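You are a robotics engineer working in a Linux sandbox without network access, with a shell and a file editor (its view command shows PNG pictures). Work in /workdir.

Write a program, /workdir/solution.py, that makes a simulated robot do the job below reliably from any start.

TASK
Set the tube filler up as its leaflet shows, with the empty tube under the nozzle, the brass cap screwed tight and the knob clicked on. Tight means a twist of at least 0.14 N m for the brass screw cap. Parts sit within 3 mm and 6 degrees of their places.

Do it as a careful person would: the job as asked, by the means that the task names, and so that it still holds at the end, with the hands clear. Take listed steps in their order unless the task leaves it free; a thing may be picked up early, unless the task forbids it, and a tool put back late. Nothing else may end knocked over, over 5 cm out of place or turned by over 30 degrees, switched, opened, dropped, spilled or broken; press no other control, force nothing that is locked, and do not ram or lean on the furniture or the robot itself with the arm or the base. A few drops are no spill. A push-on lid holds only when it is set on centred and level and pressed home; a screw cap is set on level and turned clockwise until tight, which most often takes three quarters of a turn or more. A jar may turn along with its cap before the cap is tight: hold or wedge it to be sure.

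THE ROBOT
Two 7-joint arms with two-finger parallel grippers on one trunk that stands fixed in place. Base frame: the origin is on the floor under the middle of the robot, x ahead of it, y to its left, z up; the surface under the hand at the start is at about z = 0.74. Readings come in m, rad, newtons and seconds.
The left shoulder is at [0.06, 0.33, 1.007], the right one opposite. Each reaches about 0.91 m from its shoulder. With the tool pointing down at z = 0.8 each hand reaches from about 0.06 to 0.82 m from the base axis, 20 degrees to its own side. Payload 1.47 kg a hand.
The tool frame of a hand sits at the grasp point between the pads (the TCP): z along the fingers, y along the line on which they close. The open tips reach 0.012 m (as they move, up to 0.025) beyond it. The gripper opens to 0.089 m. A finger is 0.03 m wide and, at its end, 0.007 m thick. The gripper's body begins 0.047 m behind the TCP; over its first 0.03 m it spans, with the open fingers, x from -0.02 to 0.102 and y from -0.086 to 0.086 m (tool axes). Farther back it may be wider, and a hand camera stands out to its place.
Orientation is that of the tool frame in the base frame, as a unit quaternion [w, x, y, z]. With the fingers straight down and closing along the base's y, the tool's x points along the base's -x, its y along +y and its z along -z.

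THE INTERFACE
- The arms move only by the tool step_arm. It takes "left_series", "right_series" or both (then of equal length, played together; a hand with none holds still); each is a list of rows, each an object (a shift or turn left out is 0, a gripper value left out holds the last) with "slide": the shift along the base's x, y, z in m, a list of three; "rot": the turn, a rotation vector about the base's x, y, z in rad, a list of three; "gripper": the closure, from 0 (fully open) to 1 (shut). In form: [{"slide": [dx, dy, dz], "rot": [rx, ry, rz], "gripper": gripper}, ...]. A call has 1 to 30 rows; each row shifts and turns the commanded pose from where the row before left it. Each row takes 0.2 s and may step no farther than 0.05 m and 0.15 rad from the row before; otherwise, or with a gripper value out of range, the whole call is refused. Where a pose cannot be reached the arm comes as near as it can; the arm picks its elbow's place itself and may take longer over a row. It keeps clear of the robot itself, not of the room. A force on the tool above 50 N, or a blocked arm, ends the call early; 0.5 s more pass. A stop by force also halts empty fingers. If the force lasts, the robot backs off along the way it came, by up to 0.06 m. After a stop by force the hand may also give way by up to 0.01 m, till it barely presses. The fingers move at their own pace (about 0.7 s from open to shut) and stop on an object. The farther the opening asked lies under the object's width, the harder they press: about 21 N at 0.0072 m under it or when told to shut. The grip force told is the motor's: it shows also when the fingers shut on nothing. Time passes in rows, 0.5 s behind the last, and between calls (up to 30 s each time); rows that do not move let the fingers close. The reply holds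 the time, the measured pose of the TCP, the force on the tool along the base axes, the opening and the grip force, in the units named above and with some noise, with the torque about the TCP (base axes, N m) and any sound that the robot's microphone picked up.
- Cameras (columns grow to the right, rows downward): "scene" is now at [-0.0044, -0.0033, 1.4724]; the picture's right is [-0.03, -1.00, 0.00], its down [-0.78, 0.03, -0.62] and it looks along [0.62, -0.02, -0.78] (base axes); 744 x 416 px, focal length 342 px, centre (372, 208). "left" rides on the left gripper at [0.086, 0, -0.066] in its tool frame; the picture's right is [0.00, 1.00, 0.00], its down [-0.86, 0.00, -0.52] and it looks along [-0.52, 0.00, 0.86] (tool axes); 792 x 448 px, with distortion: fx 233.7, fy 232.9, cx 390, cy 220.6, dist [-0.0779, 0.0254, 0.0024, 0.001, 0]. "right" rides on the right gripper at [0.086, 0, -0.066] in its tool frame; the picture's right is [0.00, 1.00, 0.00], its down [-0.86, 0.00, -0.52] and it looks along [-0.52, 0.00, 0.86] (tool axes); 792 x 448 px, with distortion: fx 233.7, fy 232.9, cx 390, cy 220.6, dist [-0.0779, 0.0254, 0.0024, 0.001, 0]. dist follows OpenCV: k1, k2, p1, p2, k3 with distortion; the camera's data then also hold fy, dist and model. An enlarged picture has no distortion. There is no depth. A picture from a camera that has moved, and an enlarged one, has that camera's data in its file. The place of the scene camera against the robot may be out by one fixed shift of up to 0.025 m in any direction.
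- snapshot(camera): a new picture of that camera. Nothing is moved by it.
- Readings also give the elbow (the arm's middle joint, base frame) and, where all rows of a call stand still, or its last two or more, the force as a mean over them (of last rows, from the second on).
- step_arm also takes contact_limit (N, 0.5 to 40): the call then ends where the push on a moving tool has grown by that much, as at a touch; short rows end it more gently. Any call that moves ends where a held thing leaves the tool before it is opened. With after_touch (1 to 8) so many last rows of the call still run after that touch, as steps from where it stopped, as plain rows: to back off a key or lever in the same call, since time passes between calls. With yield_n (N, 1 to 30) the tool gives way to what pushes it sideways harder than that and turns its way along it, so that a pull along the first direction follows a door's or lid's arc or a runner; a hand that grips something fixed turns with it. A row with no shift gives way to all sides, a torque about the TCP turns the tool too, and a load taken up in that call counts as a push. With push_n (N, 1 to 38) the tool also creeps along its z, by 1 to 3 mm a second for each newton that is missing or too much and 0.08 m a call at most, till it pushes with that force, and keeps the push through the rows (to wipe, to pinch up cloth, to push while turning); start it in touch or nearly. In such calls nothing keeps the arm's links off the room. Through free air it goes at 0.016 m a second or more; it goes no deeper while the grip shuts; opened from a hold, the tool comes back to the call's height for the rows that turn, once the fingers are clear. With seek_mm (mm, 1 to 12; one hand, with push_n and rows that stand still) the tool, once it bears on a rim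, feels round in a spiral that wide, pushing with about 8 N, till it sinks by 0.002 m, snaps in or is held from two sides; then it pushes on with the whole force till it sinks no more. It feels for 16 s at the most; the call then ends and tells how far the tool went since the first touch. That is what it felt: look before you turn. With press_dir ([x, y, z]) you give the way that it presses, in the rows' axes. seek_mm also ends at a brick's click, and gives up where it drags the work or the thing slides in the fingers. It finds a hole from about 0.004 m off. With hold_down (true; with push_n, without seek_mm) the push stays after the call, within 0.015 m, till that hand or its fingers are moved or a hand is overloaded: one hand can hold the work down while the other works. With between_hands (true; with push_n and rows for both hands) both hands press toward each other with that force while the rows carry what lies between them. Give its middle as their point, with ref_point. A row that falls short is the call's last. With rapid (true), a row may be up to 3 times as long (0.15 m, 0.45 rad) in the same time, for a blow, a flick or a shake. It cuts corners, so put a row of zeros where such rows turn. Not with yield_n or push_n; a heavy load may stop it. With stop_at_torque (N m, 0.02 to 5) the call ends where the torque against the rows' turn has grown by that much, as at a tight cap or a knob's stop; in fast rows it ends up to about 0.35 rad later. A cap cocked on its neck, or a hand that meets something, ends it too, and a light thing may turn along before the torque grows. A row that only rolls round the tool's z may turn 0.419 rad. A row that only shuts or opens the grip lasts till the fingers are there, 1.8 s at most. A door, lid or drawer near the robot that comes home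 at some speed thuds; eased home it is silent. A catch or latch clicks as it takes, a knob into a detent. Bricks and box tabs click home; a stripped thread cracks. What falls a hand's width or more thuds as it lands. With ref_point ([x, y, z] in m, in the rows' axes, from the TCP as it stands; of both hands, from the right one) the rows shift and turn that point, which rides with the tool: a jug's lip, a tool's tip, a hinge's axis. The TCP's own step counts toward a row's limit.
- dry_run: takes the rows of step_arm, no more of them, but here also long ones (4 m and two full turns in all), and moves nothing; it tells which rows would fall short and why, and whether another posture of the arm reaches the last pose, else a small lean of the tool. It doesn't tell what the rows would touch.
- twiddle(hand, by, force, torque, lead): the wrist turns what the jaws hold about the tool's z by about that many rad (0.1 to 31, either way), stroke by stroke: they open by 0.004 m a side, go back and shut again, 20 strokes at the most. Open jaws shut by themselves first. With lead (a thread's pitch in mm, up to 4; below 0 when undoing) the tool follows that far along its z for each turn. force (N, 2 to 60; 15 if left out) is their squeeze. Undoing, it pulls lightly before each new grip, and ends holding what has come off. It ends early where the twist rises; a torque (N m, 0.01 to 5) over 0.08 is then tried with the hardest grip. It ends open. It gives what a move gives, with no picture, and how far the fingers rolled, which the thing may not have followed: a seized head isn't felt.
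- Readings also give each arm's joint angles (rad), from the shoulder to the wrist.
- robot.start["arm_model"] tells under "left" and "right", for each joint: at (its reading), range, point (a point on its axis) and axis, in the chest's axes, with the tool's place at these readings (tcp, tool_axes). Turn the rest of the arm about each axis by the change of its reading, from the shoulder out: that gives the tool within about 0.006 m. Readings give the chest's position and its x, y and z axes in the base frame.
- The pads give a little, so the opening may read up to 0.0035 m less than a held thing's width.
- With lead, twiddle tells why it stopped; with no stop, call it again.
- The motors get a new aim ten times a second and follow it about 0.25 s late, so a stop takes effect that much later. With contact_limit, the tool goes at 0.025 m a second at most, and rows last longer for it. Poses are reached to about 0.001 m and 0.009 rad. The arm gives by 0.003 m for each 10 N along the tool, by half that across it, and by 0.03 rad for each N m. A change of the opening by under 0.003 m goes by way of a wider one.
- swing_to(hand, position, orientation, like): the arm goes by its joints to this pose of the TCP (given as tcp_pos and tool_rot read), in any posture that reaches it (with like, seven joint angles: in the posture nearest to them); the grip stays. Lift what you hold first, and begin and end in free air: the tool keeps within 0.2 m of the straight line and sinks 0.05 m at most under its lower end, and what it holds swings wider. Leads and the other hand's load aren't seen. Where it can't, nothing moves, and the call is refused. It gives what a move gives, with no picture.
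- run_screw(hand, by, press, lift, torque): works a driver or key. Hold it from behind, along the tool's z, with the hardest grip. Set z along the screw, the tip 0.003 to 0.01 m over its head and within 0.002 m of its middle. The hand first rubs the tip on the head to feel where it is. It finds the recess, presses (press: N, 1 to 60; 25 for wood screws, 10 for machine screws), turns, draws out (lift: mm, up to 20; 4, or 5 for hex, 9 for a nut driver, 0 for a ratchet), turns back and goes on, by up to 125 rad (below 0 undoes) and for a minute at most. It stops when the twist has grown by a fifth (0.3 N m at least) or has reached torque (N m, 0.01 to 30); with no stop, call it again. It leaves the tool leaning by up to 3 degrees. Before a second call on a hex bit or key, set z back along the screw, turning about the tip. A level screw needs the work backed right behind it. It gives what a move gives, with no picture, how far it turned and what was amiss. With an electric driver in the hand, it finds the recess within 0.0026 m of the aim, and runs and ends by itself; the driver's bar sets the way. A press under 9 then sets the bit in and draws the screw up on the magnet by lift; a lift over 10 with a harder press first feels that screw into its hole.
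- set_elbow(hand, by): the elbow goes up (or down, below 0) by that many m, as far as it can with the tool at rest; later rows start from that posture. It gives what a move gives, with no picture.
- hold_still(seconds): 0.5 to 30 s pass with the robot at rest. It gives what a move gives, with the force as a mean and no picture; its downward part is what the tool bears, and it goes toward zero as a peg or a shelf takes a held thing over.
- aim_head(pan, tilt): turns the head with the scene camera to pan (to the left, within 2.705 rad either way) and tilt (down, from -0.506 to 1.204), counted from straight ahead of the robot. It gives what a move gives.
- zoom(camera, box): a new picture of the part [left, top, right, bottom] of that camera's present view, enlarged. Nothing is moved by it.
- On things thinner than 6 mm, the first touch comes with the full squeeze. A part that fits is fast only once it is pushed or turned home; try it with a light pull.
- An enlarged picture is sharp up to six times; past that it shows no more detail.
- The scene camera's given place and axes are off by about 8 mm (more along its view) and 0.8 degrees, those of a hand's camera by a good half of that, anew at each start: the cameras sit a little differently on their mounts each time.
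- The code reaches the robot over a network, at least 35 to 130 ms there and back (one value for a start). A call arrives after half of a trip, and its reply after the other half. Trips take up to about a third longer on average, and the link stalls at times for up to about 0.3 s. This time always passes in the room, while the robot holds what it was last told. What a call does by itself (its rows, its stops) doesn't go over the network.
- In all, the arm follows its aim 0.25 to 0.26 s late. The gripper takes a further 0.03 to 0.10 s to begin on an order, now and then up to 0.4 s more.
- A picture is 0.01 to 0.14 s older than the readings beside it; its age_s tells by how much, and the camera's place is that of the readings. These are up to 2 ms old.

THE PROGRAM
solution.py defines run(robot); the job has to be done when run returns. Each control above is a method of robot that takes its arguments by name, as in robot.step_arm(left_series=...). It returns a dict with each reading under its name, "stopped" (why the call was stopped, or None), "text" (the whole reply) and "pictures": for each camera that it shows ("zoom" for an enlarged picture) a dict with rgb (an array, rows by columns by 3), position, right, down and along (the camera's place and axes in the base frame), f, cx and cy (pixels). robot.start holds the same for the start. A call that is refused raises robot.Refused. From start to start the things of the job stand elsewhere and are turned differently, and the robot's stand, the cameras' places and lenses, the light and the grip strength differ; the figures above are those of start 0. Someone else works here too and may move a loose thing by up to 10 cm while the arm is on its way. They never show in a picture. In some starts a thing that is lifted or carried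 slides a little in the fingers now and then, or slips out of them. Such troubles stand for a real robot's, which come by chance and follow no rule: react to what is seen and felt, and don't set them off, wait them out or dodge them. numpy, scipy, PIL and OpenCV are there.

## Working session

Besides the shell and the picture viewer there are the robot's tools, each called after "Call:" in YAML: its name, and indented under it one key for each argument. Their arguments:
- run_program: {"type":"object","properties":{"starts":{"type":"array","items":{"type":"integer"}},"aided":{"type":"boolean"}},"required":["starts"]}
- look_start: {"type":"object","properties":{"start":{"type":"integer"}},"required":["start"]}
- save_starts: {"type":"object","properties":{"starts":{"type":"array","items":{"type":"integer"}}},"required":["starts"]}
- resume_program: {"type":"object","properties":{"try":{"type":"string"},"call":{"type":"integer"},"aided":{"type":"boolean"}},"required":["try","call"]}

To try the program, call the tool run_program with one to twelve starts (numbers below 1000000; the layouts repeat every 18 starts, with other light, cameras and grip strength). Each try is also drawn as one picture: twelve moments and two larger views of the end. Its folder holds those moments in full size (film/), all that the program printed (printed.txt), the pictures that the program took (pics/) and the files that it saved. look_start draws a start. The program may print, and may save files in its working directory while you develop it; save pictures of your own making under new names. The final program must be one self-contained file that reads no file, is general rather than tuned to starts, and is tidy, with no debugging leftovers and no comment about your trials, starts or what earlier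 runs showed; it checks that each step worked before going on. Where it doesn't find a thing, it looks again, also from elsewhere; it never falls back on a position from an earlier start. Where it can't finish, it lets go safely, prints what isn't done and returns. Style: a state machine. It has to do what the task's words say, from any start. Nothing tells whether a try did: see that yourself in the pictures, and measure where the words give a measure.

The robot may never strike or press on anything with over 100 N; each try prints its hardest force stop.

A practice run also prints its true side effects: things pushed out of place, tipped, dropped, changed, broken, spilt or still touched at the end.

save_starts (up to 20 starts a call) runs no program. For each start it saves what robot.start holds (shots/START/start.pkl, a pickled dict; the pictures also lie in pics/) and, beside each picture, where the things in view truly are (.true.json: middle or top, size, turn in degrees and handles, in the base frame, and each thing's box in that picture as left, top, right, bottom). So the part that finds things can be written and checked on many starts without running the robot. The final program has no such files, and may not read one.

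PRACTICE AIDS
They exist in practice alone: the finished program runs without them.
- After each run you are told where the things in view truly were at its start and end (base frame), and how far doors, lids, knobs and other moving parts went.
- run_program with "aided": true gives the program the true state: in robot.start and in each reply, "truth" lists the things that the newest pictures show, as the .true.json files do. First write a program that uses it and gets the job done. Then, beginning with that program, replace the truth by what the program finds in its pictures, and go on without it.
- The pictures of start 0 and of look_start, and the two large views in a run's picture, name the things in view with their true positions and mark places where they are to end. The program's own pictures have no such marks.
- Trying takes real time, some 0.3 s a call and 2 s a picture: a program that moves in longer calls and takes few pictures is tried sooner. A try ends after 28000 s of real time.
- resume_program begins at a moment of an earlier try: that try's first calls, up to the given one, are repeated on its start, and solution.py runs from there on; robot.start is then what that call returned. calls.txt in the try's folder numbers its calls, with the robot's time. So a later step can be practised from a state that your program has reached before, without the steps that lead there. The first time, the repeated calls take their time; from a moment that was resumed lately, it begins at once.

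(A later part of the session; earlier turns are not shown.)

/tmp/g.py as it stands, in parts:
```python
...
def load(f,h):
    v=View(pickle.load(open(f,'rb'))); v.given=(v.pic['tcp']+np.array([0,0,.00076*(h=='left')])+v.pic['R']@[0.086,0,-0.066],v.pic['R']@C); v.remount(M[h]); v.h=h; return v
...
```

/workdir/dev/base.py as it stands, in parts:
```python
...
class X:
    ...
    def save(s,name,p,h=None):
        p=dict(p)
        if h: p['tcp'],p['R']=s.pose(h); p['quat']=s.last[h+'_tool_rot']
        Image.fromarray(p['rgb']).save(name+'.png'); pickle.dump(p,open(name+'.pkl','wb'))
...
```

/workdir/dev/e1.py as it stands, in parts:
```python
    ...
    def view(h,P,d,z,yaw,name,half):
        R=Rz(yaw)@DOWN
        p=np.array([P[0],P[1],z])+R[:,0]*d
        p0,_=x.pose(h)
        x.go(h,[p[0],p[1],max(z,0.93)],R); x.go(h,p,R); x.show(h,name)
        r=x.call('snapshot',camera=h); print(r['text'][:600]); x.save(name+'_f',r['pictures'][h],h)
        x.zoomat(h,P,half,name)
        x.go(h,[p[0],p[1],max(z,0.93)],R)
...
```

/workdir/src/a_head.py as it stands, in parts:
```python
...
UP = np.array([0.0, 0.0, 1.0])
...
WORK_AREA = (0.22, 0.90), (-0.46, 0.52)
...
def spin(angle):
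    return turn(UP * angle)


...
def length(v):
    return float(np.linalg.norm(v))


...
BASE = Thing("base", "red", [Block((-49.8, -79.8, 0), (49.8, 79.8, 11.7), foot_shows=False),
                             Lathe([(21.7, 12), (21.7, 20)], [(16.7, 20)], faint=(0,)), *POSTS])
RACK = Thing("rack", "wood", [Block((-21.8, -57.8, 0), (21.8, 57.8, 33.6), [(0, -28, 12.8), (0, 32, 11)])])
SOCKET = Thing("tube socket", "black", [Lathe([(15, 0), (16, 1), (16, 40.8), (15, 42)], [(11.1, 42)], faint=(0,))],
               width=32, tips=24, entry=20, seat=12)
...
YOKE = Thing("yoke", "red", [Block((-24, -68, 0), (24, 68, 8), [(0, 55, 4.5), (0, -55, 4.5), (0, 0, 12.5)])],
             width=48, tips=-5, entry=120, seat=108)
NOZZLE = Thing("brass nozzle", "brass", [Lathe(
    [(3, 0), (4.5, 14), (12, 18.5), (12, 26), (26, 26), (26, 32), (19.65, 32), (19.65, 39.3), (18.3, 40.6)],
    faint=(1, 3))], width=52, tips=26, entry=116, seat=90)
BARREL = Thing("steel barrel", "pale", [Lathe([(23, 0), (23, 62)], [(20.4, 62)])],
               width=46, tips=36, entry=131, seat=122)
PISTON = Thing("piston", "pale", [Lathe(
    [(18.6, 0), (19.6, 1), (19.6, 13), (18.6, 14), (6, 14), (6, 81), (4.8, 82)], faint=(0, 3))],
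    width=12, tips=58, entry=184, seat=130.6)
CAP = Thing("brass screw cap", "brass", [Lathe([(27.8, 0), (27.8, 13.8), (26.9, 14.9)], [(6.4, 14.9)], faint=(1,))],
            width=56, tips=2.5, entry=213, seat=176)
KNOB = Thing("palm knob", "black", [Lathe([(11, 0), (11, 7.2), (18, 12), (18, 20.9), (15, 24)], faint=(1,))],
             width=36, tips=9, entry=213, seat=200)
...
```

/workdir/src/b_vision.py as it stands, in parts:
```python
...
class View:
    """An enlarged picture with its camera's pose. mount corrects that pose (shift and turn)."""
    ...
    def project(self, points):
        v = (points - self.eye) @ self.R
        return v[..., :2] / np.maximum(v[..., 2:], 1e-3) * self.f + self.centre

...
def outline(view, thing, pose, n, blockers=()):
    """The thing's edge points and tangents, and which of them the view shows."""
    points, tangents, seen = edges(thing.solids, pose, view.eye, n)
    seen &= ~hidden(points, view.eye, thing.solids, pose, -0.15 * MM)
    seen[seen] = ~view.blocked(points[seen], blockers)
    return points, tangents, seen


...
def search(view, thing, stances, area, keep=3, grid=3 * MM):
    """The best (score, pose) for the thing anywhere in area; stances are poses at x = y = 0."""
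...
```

Call:
run_program:
  starts: [1,2,3,4,6,8,10,11,13,17]

```text
start 1: the program ran to its end; ended at 6 s after 9 calls; force stops 0; side effects: none; picture: runs/007_start1/film.png
truly, at the start (base frame, m): tube socket middle [0.487, 0.11, 0.761], turned -55.0 degrees; empty paint tube middle [0.589, 0.152, 0.785], turned -90.0 degrees; yoke middle [0.684, 0.128, 0.756], turned -90.0 degrees; brass nozzle middle [0.697, -0.081, 0.76], turned -78.0 degrees; steel barrel middle [0.557, -0.21, 0.771], turned 63.0 degrees; piston middle [0.786, -0.065, 0.781], turned 114.0 degrees; brass screw cap middle [0.789, 0.015, 0.747], turned 111.0 degrees; palm knob middle [0.551, -0.022, 0.752], turned -61.0 degrees
truly, at the end (base frame, m): tube socket middle [0.487, 0.11, 0.761], turned -55.0 degrees; empty paint tube middle [0.589, 0.152, 0.785], turned -90.0 degrees; yoke middle [0.684, 0.128, 0.756], turned -90.0 degrees; brass nozzle middle [0.697, -0.081, 0.76], turned -78.0 degrees; steel barrel middle [0.557, -0.21, 0.771], turned 63.0 degrees; piston middle [0.786, -0.065, 0.781], turned 114.0 degrees; brass screw cap middle [0.789, 0.015, 0.747], turned 111.0 degrees; palm knob middle [0.551, -0.022, 0.752], turned -61.0 degrees; brass-gear roll middle [0.627, -0.43, 0.774], turned -90.0 degrees
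2.2 [-0.661 -0.654 -0.042  2.459 -0.024  1.337 -2.257] [-0.715 -0.652  0.     2.459  0.002  1.337 -2.284]
5.0 [-0.658 -0.653 -0.045  2.459 -0.024  1.335 -2.26 ] [-0.718 -0.651  0.     2.458  0.004  1.336 -2.292]
dict_keys([])

start 2: the program ran to its end; ended at 7 s after 9 calls; force stops 0; side effects: none; picture: runs/007_start2/film.png
truly, at the start (base frame, m): tube socket middle [0.729, -0.102, 0.761], turned -151.0 degrees; empty paint tube middle [0.539, 0.202, 0.785], turned -90.0 degrees; yoke middle [0.634, 0.178, 0.756], turned -90.0 degrees; brass nozzle middle [0.377, 0.0, 0.76], turned 47.0 degrees; steel barrel middle [0.635, -0.153, 0.771], turned 179.0 degrees; piston middle [0.459, -0.231, 0.781], turned 167.0 degrees; brass screw cap middle [0.718, -0.014, 0.747], turned 180.0 degrees; palm knob middle [0.585, -0.251, 0.752], turned -24.0 degrees; brass-gear roll middle [0.577, -0.38, 0.774], turned -90.0 degrees; two-gear roll middle [0.649, -0.375, 0.774], turned -90.0 degrees; black-gear roll middle [0.721, -0.372, 0.774], turned -90.0 degrees
truly, at the end (base frame, m): tube socket middle [0.729, -0.102, 0.761], turned -151.0 degrees; empty paint tube middle [0.539, 0.202, 0.785], turned -90.0 degrees; yoke middle [0.634, 0.178, 0.756], turned -90.0 degrees; brass nozzle middle [0.377, 0.0, 0.76], turned 47.0 degrees; steel barrel middle [0.635, -0.153, 0.771], turned 179.0 degrees; piston middle [0.459, -0.231, 0.781], turned 167.0 degrees; brass screw cap middle [0.718, -0.014, 0.747], turned 180.0 degrees; palm knob middle [0.585, -0.251, 0.752], turned -24.0 degrees; brass-gear roll middle [0.577, -0.38, 0.774], turned -90.0 degrees
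2.6 [-0.661 -0.654 -0.042  2.461 -0.023  1.333 -2.262] [-0.716 -0.655  0.     2.463  0.004  1.332 -2.291]
5.7 [-0.66  -0.654 -0.04   2.463 -0.026  1.333 -2.26 ] [-0.712 -0.657  0.     2.464 -0.002  1.332 -2.285]
dict_keys([])

start 3: the program ran to its end; ended at 11 s after 9 calls; force stops 0; side effects: none; picture: runs/007_start3/film.png
truly, at the start (base frame, m): tube socket middle [0.566, 0.389, 0.761], turned -135.0 degrees; empty paint tube middle [0.539, 0.302, 0.785], turned -90.0 degrees; yoke middle [0.634, 0.278, 0.756], turned -90.0 degrees; brass nozzle middle [0.529, 0.196, 0.76], turned 23.0 degrees; steel barrel middle [0.687, -0.115, 0.771], turned 162.0 degrees; piston middle [0.718, 0.047, 0.781], turned -114.0 degrees; brass screw cap middle [0.406, 0.157, 0.747], turned -130.0 degrees; palm knob middle [0.567, -0.038, 0.752], turned -14.0 degrees; brass-gear roll middle [0.577, -0.28, 0.774], turned -90.0 degrees
truly, at the end (base frame, m): tube socket middle [0.566, 0.389, 0.761], turned -135.0 degrees; empty paint tube middle [0.539, 0.302, 0.785], turned -90.0 degrees; yoke middle [0.634, 0.278, 0.756], turned -90.0 degrees; brass nozzle middle [0.529, 0.196, 0.76], turned 23.0 degrees; steel barrel middle [0.687, -0.115, 0.771], turned 162.0 degrees; piston middle [0.718, 0.047, 0.781], turned -114.0 degrees; brass screw cap middle [0.406, 0.157, 0.747], turned -130.0 degrees; palm knob middle [0.567, -0.038, 0.752], turned -14.0 degrees; bearing comb middle [0.599, -0.64, 0.759], turned -90.0 degrees
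6.5 [-0.663 -0.656 -0.038  2.461 -0.023  1.335 -2.258] [-0.714 -0.655  0.     2.462  0.002  1.335 -2.286]
8.9 [-0.658 -0.651 -0.04   2.457 -0.028  1.337 -2.255] [-0.713 -0.651  0.     2.458 -0.004  1.336 -2.282]
dict_keys([])

start 4: the program ran to its end; ended at 7 s after 9 calls; force stops 0; side effects: none; picture: runs/007_start4/film.png
truly, at the start (base frame, m): tube socket middle [0.675, -0.051, 0.761], turned -168.0 degrees; empty paint tube middle [0.489, 0.202, 0.785], turned -90.0 degrees; yoke middle [0.584, 0.178, 0.756], turned -90.0 degrees; brass nozzle middle [0.556, 0.301, 0.76], turned 129.0 degrees; steel barrel middle [0.639, 0.048, 0.771], turned -70.0 degrees; piston middle [0.562, -0.164, 0.781], turned -33.0 degrees; brass screw cap middle [0.386, -0.119, 0.747], turned 42.0 degrees; palm knob middle [0.401, 0.035, 0.752], turned 74.0 degrees; brass-gear roll middle [0.527, -0.38, 0.774], turned -90.0 degrees; two-gear roll middle [0.599, -0.375, 0.774], turned -90.0 degrees; black-gear roll middle [0.671, -0.372, 0.774], turned -90.0 degrees
truly, at the end (base frame, m): tube socket middle [0.675, -0.051, 0.761], turned -168.0 degrees; empty paint tube middle [0.489, 0.202, 0.785], turned -90.0 degrees; yoke middle [0.584, 0.178, 0.756], turned -90.0 degrees; brass nozzle middle [0.556, 0.301, 0.76], turned 129.0 degrees; steel barrel middle [0.639, 0.048, 0.771], turned -70.0 degrees; piston middle [0.562, -0.164, 0.781], turned -33.0 degrees; brass screw cap middle [0.386, -0.119, 0.747], turned 42.0 degrees; palm knob middle [0.401, 0.035, 0.752], turned 74.0 degrees; brass-gear roll middle [0.527, -0.38, 0.774], turned -90.0 degrees; two-gear roll middle [0.599, -0.375, 0.774], turned -90.0 degrees; bearing comb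 middle [0.549, -0.74, 0.759], turned -90.0 degrees
2.2 [-0.661 -0.66  -0.04   2.464 -0.026  1.332 -2.26 ] [-0.712 -0.661  0.     2.466 -0.     1.33  -2.286]
5.3 [-0.665 -0.653 -0.04   2.459 -0.021  1.339 -2.267] [-0.717 -0.653  0.     2.46   0.004  1.336 -2.294]
dict_keys([])

start 6: the program ran to its end; ended at 8 s after 9 calls; force stops 0; side effects: none; picture: runs/007_start6/film.png
truly, at the start (base frame, m): tube socket middle [0.724, 0.066, 0.761], turned -47.0 degrees; empty paint tube middle [0.539, 0.152, 0.785], turned -90.0 degrees; yoke middle [0.634, 0.128, 0.756], turned -90.0 degrees; brass nozzle middle [0.42, -0.019, 0.76], turned -166.0 degrees; steel barrel middle [0.42, -0.132, 0.771], turned 119.0 degrees; piston middle [0.639, -0.249, 0.781], turned -172.0 degrees; brass screw cap middle [0.711, -0.069, 0.747], turned 138.0 degrees; palm knob middle [0.495, 0.022, 0.752], turned 80.0 degrees; brass-gear roll middle [0.577, -0.43, 0.774], turned -90.0 degrees
truly, at the end (base frame, m): tube socket middle [0.724, 0.066, 0.761], turned -47.0 degrees; empty paint tube middle [0.539, 0.152, 0.785], turned -90.0 degrees; yoke middle [0.634, 0.128, 0.756], turned -90.0 degrees; brass nozzle middle [0.42, -0.019, 0.76], turned -166.0 degrees; steel barrel middle [0.42, -0.132, 0.771], turned 119.0 degrees; piston middle [0.639, -0.249, 0.781], turned -172.0 degrees; brass screw cap middle [0.711, -0.069, 0.747], turned 138.0 degrees; palm knob middle [0.495, 0.022, 0.752], turned 80.0 degrees; brass-gear roll middle [0.577, -0.43, 0.774], turned -90.0 degrees
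2.7 [-0.658 -0.656 -0.042  2.463 -0.028  1.333 -2.251] [-0.711 -0.656  0.     2.462 -0.002  1.333 -2.28 ]
5.8 [-0.661 -0.654 -0.042  2.459 -0.023  1.335 -2.262] [-0.717 -0.652  0.     2.459  0.004  1.334 -2.29 ]
dict_keys([])

start 8: the program ran to its end; ended at 7 s after 9 calls; force stops 0; side effects: none; picture: runs/007_start8/film.png
truly, at the start (base frame, m): tube socket middle [0.7, 0.242, 0.761], turned 21.0 degrees; empty paint tube middle [0.539, 0.152, 0.785], turned -90.0 degrees; yoke middle [0.634, 0.128, 0.756], turned -90.0 degrees; brass nozzle middle [0.378, -0.107, 0.76], turned 78.0 degrees; steel barrel middle [0.661, -0.285, 0.771], turned -134.0 degrees; piston middle [0.688, -0.086, 0.781], turned -65.0 degrees; brass screw cap middle [0.432, -0.004, 0.747], turned -170.0 degrees; palm knob middle [0.754, -0.115, 0.752], turned -109.0 degrees; brass-gear roll middle [0.577, -0.43, 0.774], turned -90.0 degrees; two-gear roll middle [0.649, -0.425, 0.774], turned -90.0 degrees
truly, at the end (base frame, m): tube socket middle [0.7, 0.242, 0.761], turned 21.0 degrees; empty paint tube middle [0.539, 0.152, 0.785], turned -90.0 degrees; yoke middle [0.634, 0.128, 0.756], turned -90.0 degrees; brass nozzle middle [0.378, -0.107, 0.76], turned 78.0 degrees; steel barrel middle [0.661, -0.285, 0.771], turned -134.0 degrees; piston middle [0.688, -0.086, 0.781], turned -65.0 degrees; brass screw cap middle [0.432, -0.004, 0.747], turned -170.0 degrees; palm knob middle [0.754, -0.115, 0.752], turned -109.0 degrees; brass-gear roll middle [0.577, -0.43, 0.774], turned -90.0 degrees
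2.7 [-0.661 -0.656 -0.04   2.464 -0.026  1.332 -2.255] [-0.711 -0.655  0.     2.464 -0.002  1.331 -2.279]
5.7 [-0.663 -0.654 -0.038  2.461 -0.024  1.337 -2.262] [-0.714 -0.654  0.     2.46   0.     1.337 -2.286]
dict_keys([])

start 10: the program ran to its end; ended at 7 s after 9 calls; force stops 0; side effects: none; picture: runs/007_start10/film.png
truly, at the start (base frame, m): tube socket middle [0.661, 0.092, 0.761], turned -138.0 degrees; empty paint tube middle [0.489, 0.152, 0.785], turned -90.0 degrees; yoke middle [0.584, 0.128, 0.756], turned -90.0 degrees; brass nozzle middle [0.452, 0.254, 0.76], turned -28.0 degrees; steel barrel middle [0.425, 0.093, 0.771], turned -132.0 degrees; piston middle [0.407, -0.073, 0.781], turned -126.0 degrees; brass screw cap middle [0.466, -0.291, 0.747], turned -164.0 degrees; palm knob middle [0.677, -0.068, 0.752], turned -157.0 degrees
truly, at the end (base frame, m): tube socket middle [0.661, 0.092, 0.761], turned -138.0 degrees; empty paint tube middle [0.489, 0.152, 0.785], turned -90.0 degrees; yoke middle [0.584, 0.128, 0.756], turned -90.0 degrees; brass nozzle middle [0.452, 0.254, 0.76], turned -28.0 degrees; steel barrel middle [0.425, 0.093, 0.771], turned -132.0 degrees; piston middle [0.407, -0.073, 0.781], turned -126.0 degrees; brass screw cap middle [0.466, -0.291, 0.747], turned -164.0 degrees; palm knob middle [0.677, -0.068, 0.752], turned -157.0 degrees; brass-gear roll middle [0.527, -0.43, 0.774], turned -90.0 degrees; two-gear roll middle [0.599, -0.425, 0.774], turned -90.0 degrees
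2.7 [-0.66  -0.658 -0.04   2.463 -0.028  1.335 -2.255] [-0.711 -0.656  0.     2.462 -0.002  1.333 -2.281]
5.4 [-0.656 -0.653 -0.045  2.461 -0.026  1.335 -2.258] [-0.715 -0.654  0.     2.462  0.002  1.334 -2.286]
dict_keys([])

start 11: the program ran to its end; ended at 7 s after 9 calls; force stops 0; side effects: none; picture: runs/007_start11/film.png
truly, at the start (base frame, m): tube socket middle [0.73, 0.005, 0.761], turned -94.0 degrees; empty paint tube middle [0.489, 0.202, 0.785], turned -90.0 degrees; yoke middle [0.584, 0.178, 0.756], turned -90.0 degrees; brass nozzle middle [0.465, 0.047, 0.76], turned -140.0 degrees; steel barrel middle [0.676, -0.211, 0.771], turned 98.0 degrees; piston middle [0.683, -0.095, 0.781], turned 180.0 degrees; brass screw cap middle [0.649, 0.038, 0.747], turned 77.0 degrees; palm knob middle [0.49, -0.188, 0.752], turned 112.0 degrees; brass-gear roll middle [0.527, -0.38, 0.774], turned -90.0 degrees; two-gear roll middle [0.599, -0.375, 0.774], turned -90.0 degrees; black-gear roll middle [0.671, -0.372, 0.774], turned -90.0 degrees
truly, at the end (base frame, m): tube socket middle [0.73, 0.005, 0.761], turned -94.0 degrees; empty paint tube middle [0.489, 0.202, 0.785], turned -90.0 degrees; yoke middle [0.584, 0.178, 0.756], turned -90.0 degrees; brass nozzle middle [0.465, 0.047, 0.76], turned -140.0 degrees; steel barrel middle [0.676, -0.211, 0.771], turned 98.0 degrees; piston middle [0.683, -0.095, 0.781], turned 180.0 degrees; brass screw cap middle [0.649, 0.038, 0.747], turned 77.0 degrees; palm knob middle [0.49, -0.188, 0.752], turned 112.0 degrees; brass-gear roll middle [0.527, -0.38, 0.774], turned -90.0 degrees; two-gear roll middle [0.599, -0.375, 0.774], turned -90.0 degrees; bearing comb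 middle [0.549, -0.74, 0.759], turned -90.0 degrees
2.4 [-0.656 -0.653 -0.044  2.457 -0.028  1.337 -2.26 ] [-0.714 -0.651  0.     2.458  0.     1.337 -2.288]
5.5 [-0.66  -0.653 -0.044  2.461 -0.024  1.335 -2.264] [-0.719 -0.651  0.     2.46   0.004  1.335 -2.294]
dict_keys([])

start 13: the program ran to its end; ended at 7 s after 9 calls; force stops 0; side effects: none; picture: runs/007_start13/film.png
truly, at the start (base frame, m): tube socket middle [0.697, 0.149, 0.761], turned -30.0 degrees; empty paint tube middle [0.489, 0.202, 0.785], turned -90.0 degrees; yoke middle [0.584, 0.178, 0.756], turned -90.0 degrees; brass nozzle middle [0.348, 0.014, 0.76], turned -136.0 degrees; steel barrel middle [0.632, -0.124, 0.771], turned 179.0 degrees; piston middle [0.434, 0.019, 0.781], turned -62.0 degrees; brass screw cap middle [0.454, -0.208, 0.747], turned 31.0 degrees; palm knob middle [0.655, -0.019, 0.752], turned -60.0 degrees
truly, at the end (base frame, m): tube socket middle [0.697, 0.149, 0.761], turned -30.0 degrees; empty paint tube middle [0.489, 0.202, 0.785], turned -90.0 degrees; yoke middle [0.584, 0.178, 0.756], turned -90.0 degrees; brass nozzle middle [0.348, 0.014, 0.76], turned -136.0 degrees; steel barrel middle [0.632, -0.124, 0.771], turned 179.0 degrees; piston middle [0.434, 0.019, 0.781], turned -62.0 degrees; brass screw cap middle [0.454, -0.208, 0.747], turned 31.0 degrees; palm knob middle [0.655, -0.019, 0.752], turned -60.0 degrees; brass-gear roll middle [0.527, -0.38, 0.774], turned -90.0 degrees; two-gear roll middle [0.599, -0.375, 0.774], turned -90.0 degrees; bearing comb middle [0.549, -0.74, 0.759], turned -90.0 degrees
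3.1 [-0.66  -0.654 -0.04   2.461 -0.028  1.335 -2.257] [-0.711 -0.652  0.     2.46  -0.002  1.334 -2.285]
5.7 [-0.663 -0.656 -0.042  2.463 -0.021  1.333 -2.265] [-0.717 -0.654  0.     2.462  0.004  1.334 -2.291]
dict_keys([])

start 17: the program ran to its end; ended at 6 s after 9 calls; force stops 0; side effects: none; picture: runs/007_start17/film.png
truly, at the start (base frame, m): tube socket middle [0.419, 0.204, 0.761], turned 75.0 degrees; empty paint tube middle [0.489, 0.252, 0.785], turned -90.0 degrees; yoke middle [0.584, 0.228, 0.756], turned -90.0 degrees; brass nozzle middle [0.655, 0.057, 0.76], turned 24.0 degrees; steel barrel middle [0.678, -0.067, 0.771], turned -76.0 degrees; piston middle [0.491, -0.114, 0.781], turned -121.0 degrees; brass screw cap middle [0.4, 0.092, 0.747], turned 170.0 degrees; palm knob middle [0.422, -0.079, 0.752], turned 34.0 degrees; brass-gear roll middle [0.527, -0.33, 0.774], turned -90.0 degrees
truly, at the end (base frame, m): tube socket middle [0.419, 0.204, 0.761], turned 75.0 degrees; empty paint tube middle [0.489, 0.252, 0.785], turned -90.0 degrees; yoke middle [0.584, 0.228, 0.756], turned -90.0 degrees; brass nozzle middle [0.655, 0.057, 0.76], turned 24.0 degrees; steel barrel middle [0.678, -0.067, 0.771], turned -76.0 degrees; piston middle [0.491, -0.114, 0.781], turned -121.0 degrees; brass screw cap middle [0.4, 0.092, 0.747], turned 170.0 degrees; palm knob middle [0.422, -0.079, 0.752], turned 34.0 degrees; brass-gear roll middle [0.527, -0.33, 0.774], turned -90.0 degrees; bearing comb middle [0.549, -0.69, 0.759], turned -90.0 degrees
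2.8 [-0.661 -0.656 -0.044  2.463 -0.023  1.333 -2.265] [-0.718 -0.654  0.     2.462  0.004  1.334 -2.293]
5.0 [-0.663 -0.654 -0.038  2.461 -0.026  1.335 -2.258] [-0.713 -0.657  0.     2.464 -0.002  1.332 -2.283]
dict_keys([])
```

```bash
cd /workdir; cat > dev/tools.py <<'E'
import sys,pickle,time,json,glob; sys.path.insert(0,'/workdir')
import importlib,types
S=types.ModuleType('S'); sys.modules['S']=S
exec(compile(''.join(open(f).read() for f in sorted(glob.glob('/workdir/src/[a-z]_*.py'))),'/workdir/all.py','exec'),S.__dict__)
globals().update({k:v for k,v in S.__dict__.items() if not k.startswith('__')})
from PIL import Image
np.set_printoptions(precision=3,suppress=True,linewidth=200)
def truth(s):
    T={}
    for c in ['scene','left','right']:
        for t in json.load(open(f'/workdir/shots/{s%18}/pics/000_{c}.true.json'))['things']: T[t['name']]=np.array(t['centre'])
    T['empty tube']=T['empty paint tube']; T['base']=T['yoke']-[0.05,0.178,0]; T['rack']=T['empty tube']-[0,0.032,0]
    return T
def paint(img,view,thing,pose,col=(0,255,0),n=64,blockers=()):
    p,t,seen=outline(view,thing,pose,n,blockers)
    for u in np.round(view.project(p[seen])).astype(int): img[u[1],u[0]]=col
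    return img
E
cat > /tmp/t.py <<'E'
import sys; sys.path.insert(0,'/workdir/dev')
from tools import *
ims=[]
for s in (1,2,3,4,6,8,10,11,13,17):
    d=pickle.load(open(f'/workdir/runs/007_start{s}/survey.pkl','rb'))[0]
    v=View(d,d['pose'],np.zeros(6)); T=truth(s); img=v.rgb.copy(); line=f'{s} f{v.f:.0f}'; t0=time.time()
    for th in [BASE,RACK,YOKE,SOCKET,NOZZLE,BARREL,PISTON,CAP,KNOB]:
        z=0.752 if th is YOKE else 0.74
        st=[(UP*z,spin(a)) for a in (np.arange(0,np.pi*(2 if th is RACK else 1),0.1) if not th.round else [0])]
        H=search(v,th,st,WORK_AREA,keep=4)
        good=[h for h in H if length((h[1][0]-T[th.name])[:2])<0.035]; bad=[h for h in H if length((h[1][0]-T[th.name])[:2])>=0.035]
        line+=f' | {th.name[-6:]} {good[0][0] if good else 0:.2f} {bad[0][0] if bad else 0:.2f}'
        if th is BASE: line+=str(((H[0][1][0]-T['base'])[:2]*1000).round())
        if H: paint(img,v,th,H[0][1])
    print(line,round(time.time()-t0)); ims.append(img)
Image.fromarray(np.vstack([np.hstack(ims[i:i+2]) for i in (0,2,6)])).save('/tmp/a.png')
E
python3 /tmp/t.py
```

```text
1 f509 | base 0.60 0.00[6. 7.] | rack 0.78 0.32 | yoke 0.78 0.44 | socket 0.89 0.54 | nozzle 0.66 0.61 | barrel 0.73 0.37 | piston 0.57 0.29 | ew cap 0.81 0.49 | m knob 0.73 0.60 14
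2 f508 | base 0.52 0.20[21. 18.] | rack 0.74 0.00 | yoke 0.78 0.42 | socket 0.83 0.50 | nozzle 0.84 0.59 | barrel 0.75 0.50 | piston 0.72 0.30 | ew cap 0.87 0.69 | m knob 0.77 0.57 14
3 f510 | base 0.57 0.15[16.  3.] | rack 0.63 0.28 | yoke 0.81 0.50 | socket 0.85 0.55 | nozzle 0.61 0.52 | barrel 0.75 0.39 | piston 0.57 0.32 | ew cap 0.89 0.36 | m knob 0.80 0.52 11
4 f508 | base 0.58 0.00[-1.  3.] | rack 0.79 0.00 | yoke 0.82 0.44 | socket 0.86 0.59 | nozzle 0.79 0.53 | barrel 0.67 0.50 | piston 0.70 0.32 | ew cap 0.90 0.66 | m knob 0.82 0.60 12
6 f508 | base 0.61 0.00[-10.  -5.] | rack 0.74 0.00 | yoke 0.83 0.42 | socket 0.86 0.54 | nozzle 0.83 0.59 | barrel 0.65 0.48 | piston 0.68 0.29 | ew cap 0.86 0.70 | m knob 0.80 0.57 11
8 f509 | base 0.61 0.00[-5.  2.] | rack 0.80 0.00 | yoke 0.81 0.46 | socket 0.84 0.51 | nozzle 0.81 0.58 | barrel 0.65 0.51 | piston 0.61 0.31 | ew cap 0.87 0.71 | m knob 0.67 0.53 10
10 f508 | base 0.57 0.21[28. 10.] | rack 0.69 0.25 | yoke 0.83 0.45 | socket 0.86 0.54 | nozzle 0.77 0.56 | barrel 0.60 0.37 | piston 0.66 0.33 | ew cap 0.86 0.65 | m knob 0.77 0.59 11
11 f508 | base 0.51 0.00[  1. -13.] | rack 0.77 0.34 | yoke 0.85 0.32 | socket 0.84 0.56 | nozzle 0.75 0.62 | barrel 0.73 0.41 | piston 0.61 0.32 | ew cap 0.81 0.55 | m knob 0.80 0.56 11
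13 f508 | base 0.58 0.00[-8.  9.] | rack 0.74 0.00 | yoke 0.82 0.39 | socket 0.83 0.56 | nozzle 0.83 0.55 | barrel 0.69 0.49 | piston 0.66 0.32 | ew cap 0.89 0.73 | m knob 0.77 0.52 11
17 f508 | base 0.52 0.00[ 4. -5.] | rack 0.72 0.27 | yoke 0.82 0.41 | socket 0.89 0.59 | nozzle 0.76 0.50 | barrel 0.64 0.46 | piston 0.72 0.31 | ew cap 0.90 0.66 | m knob 0.80 0.65 11
```

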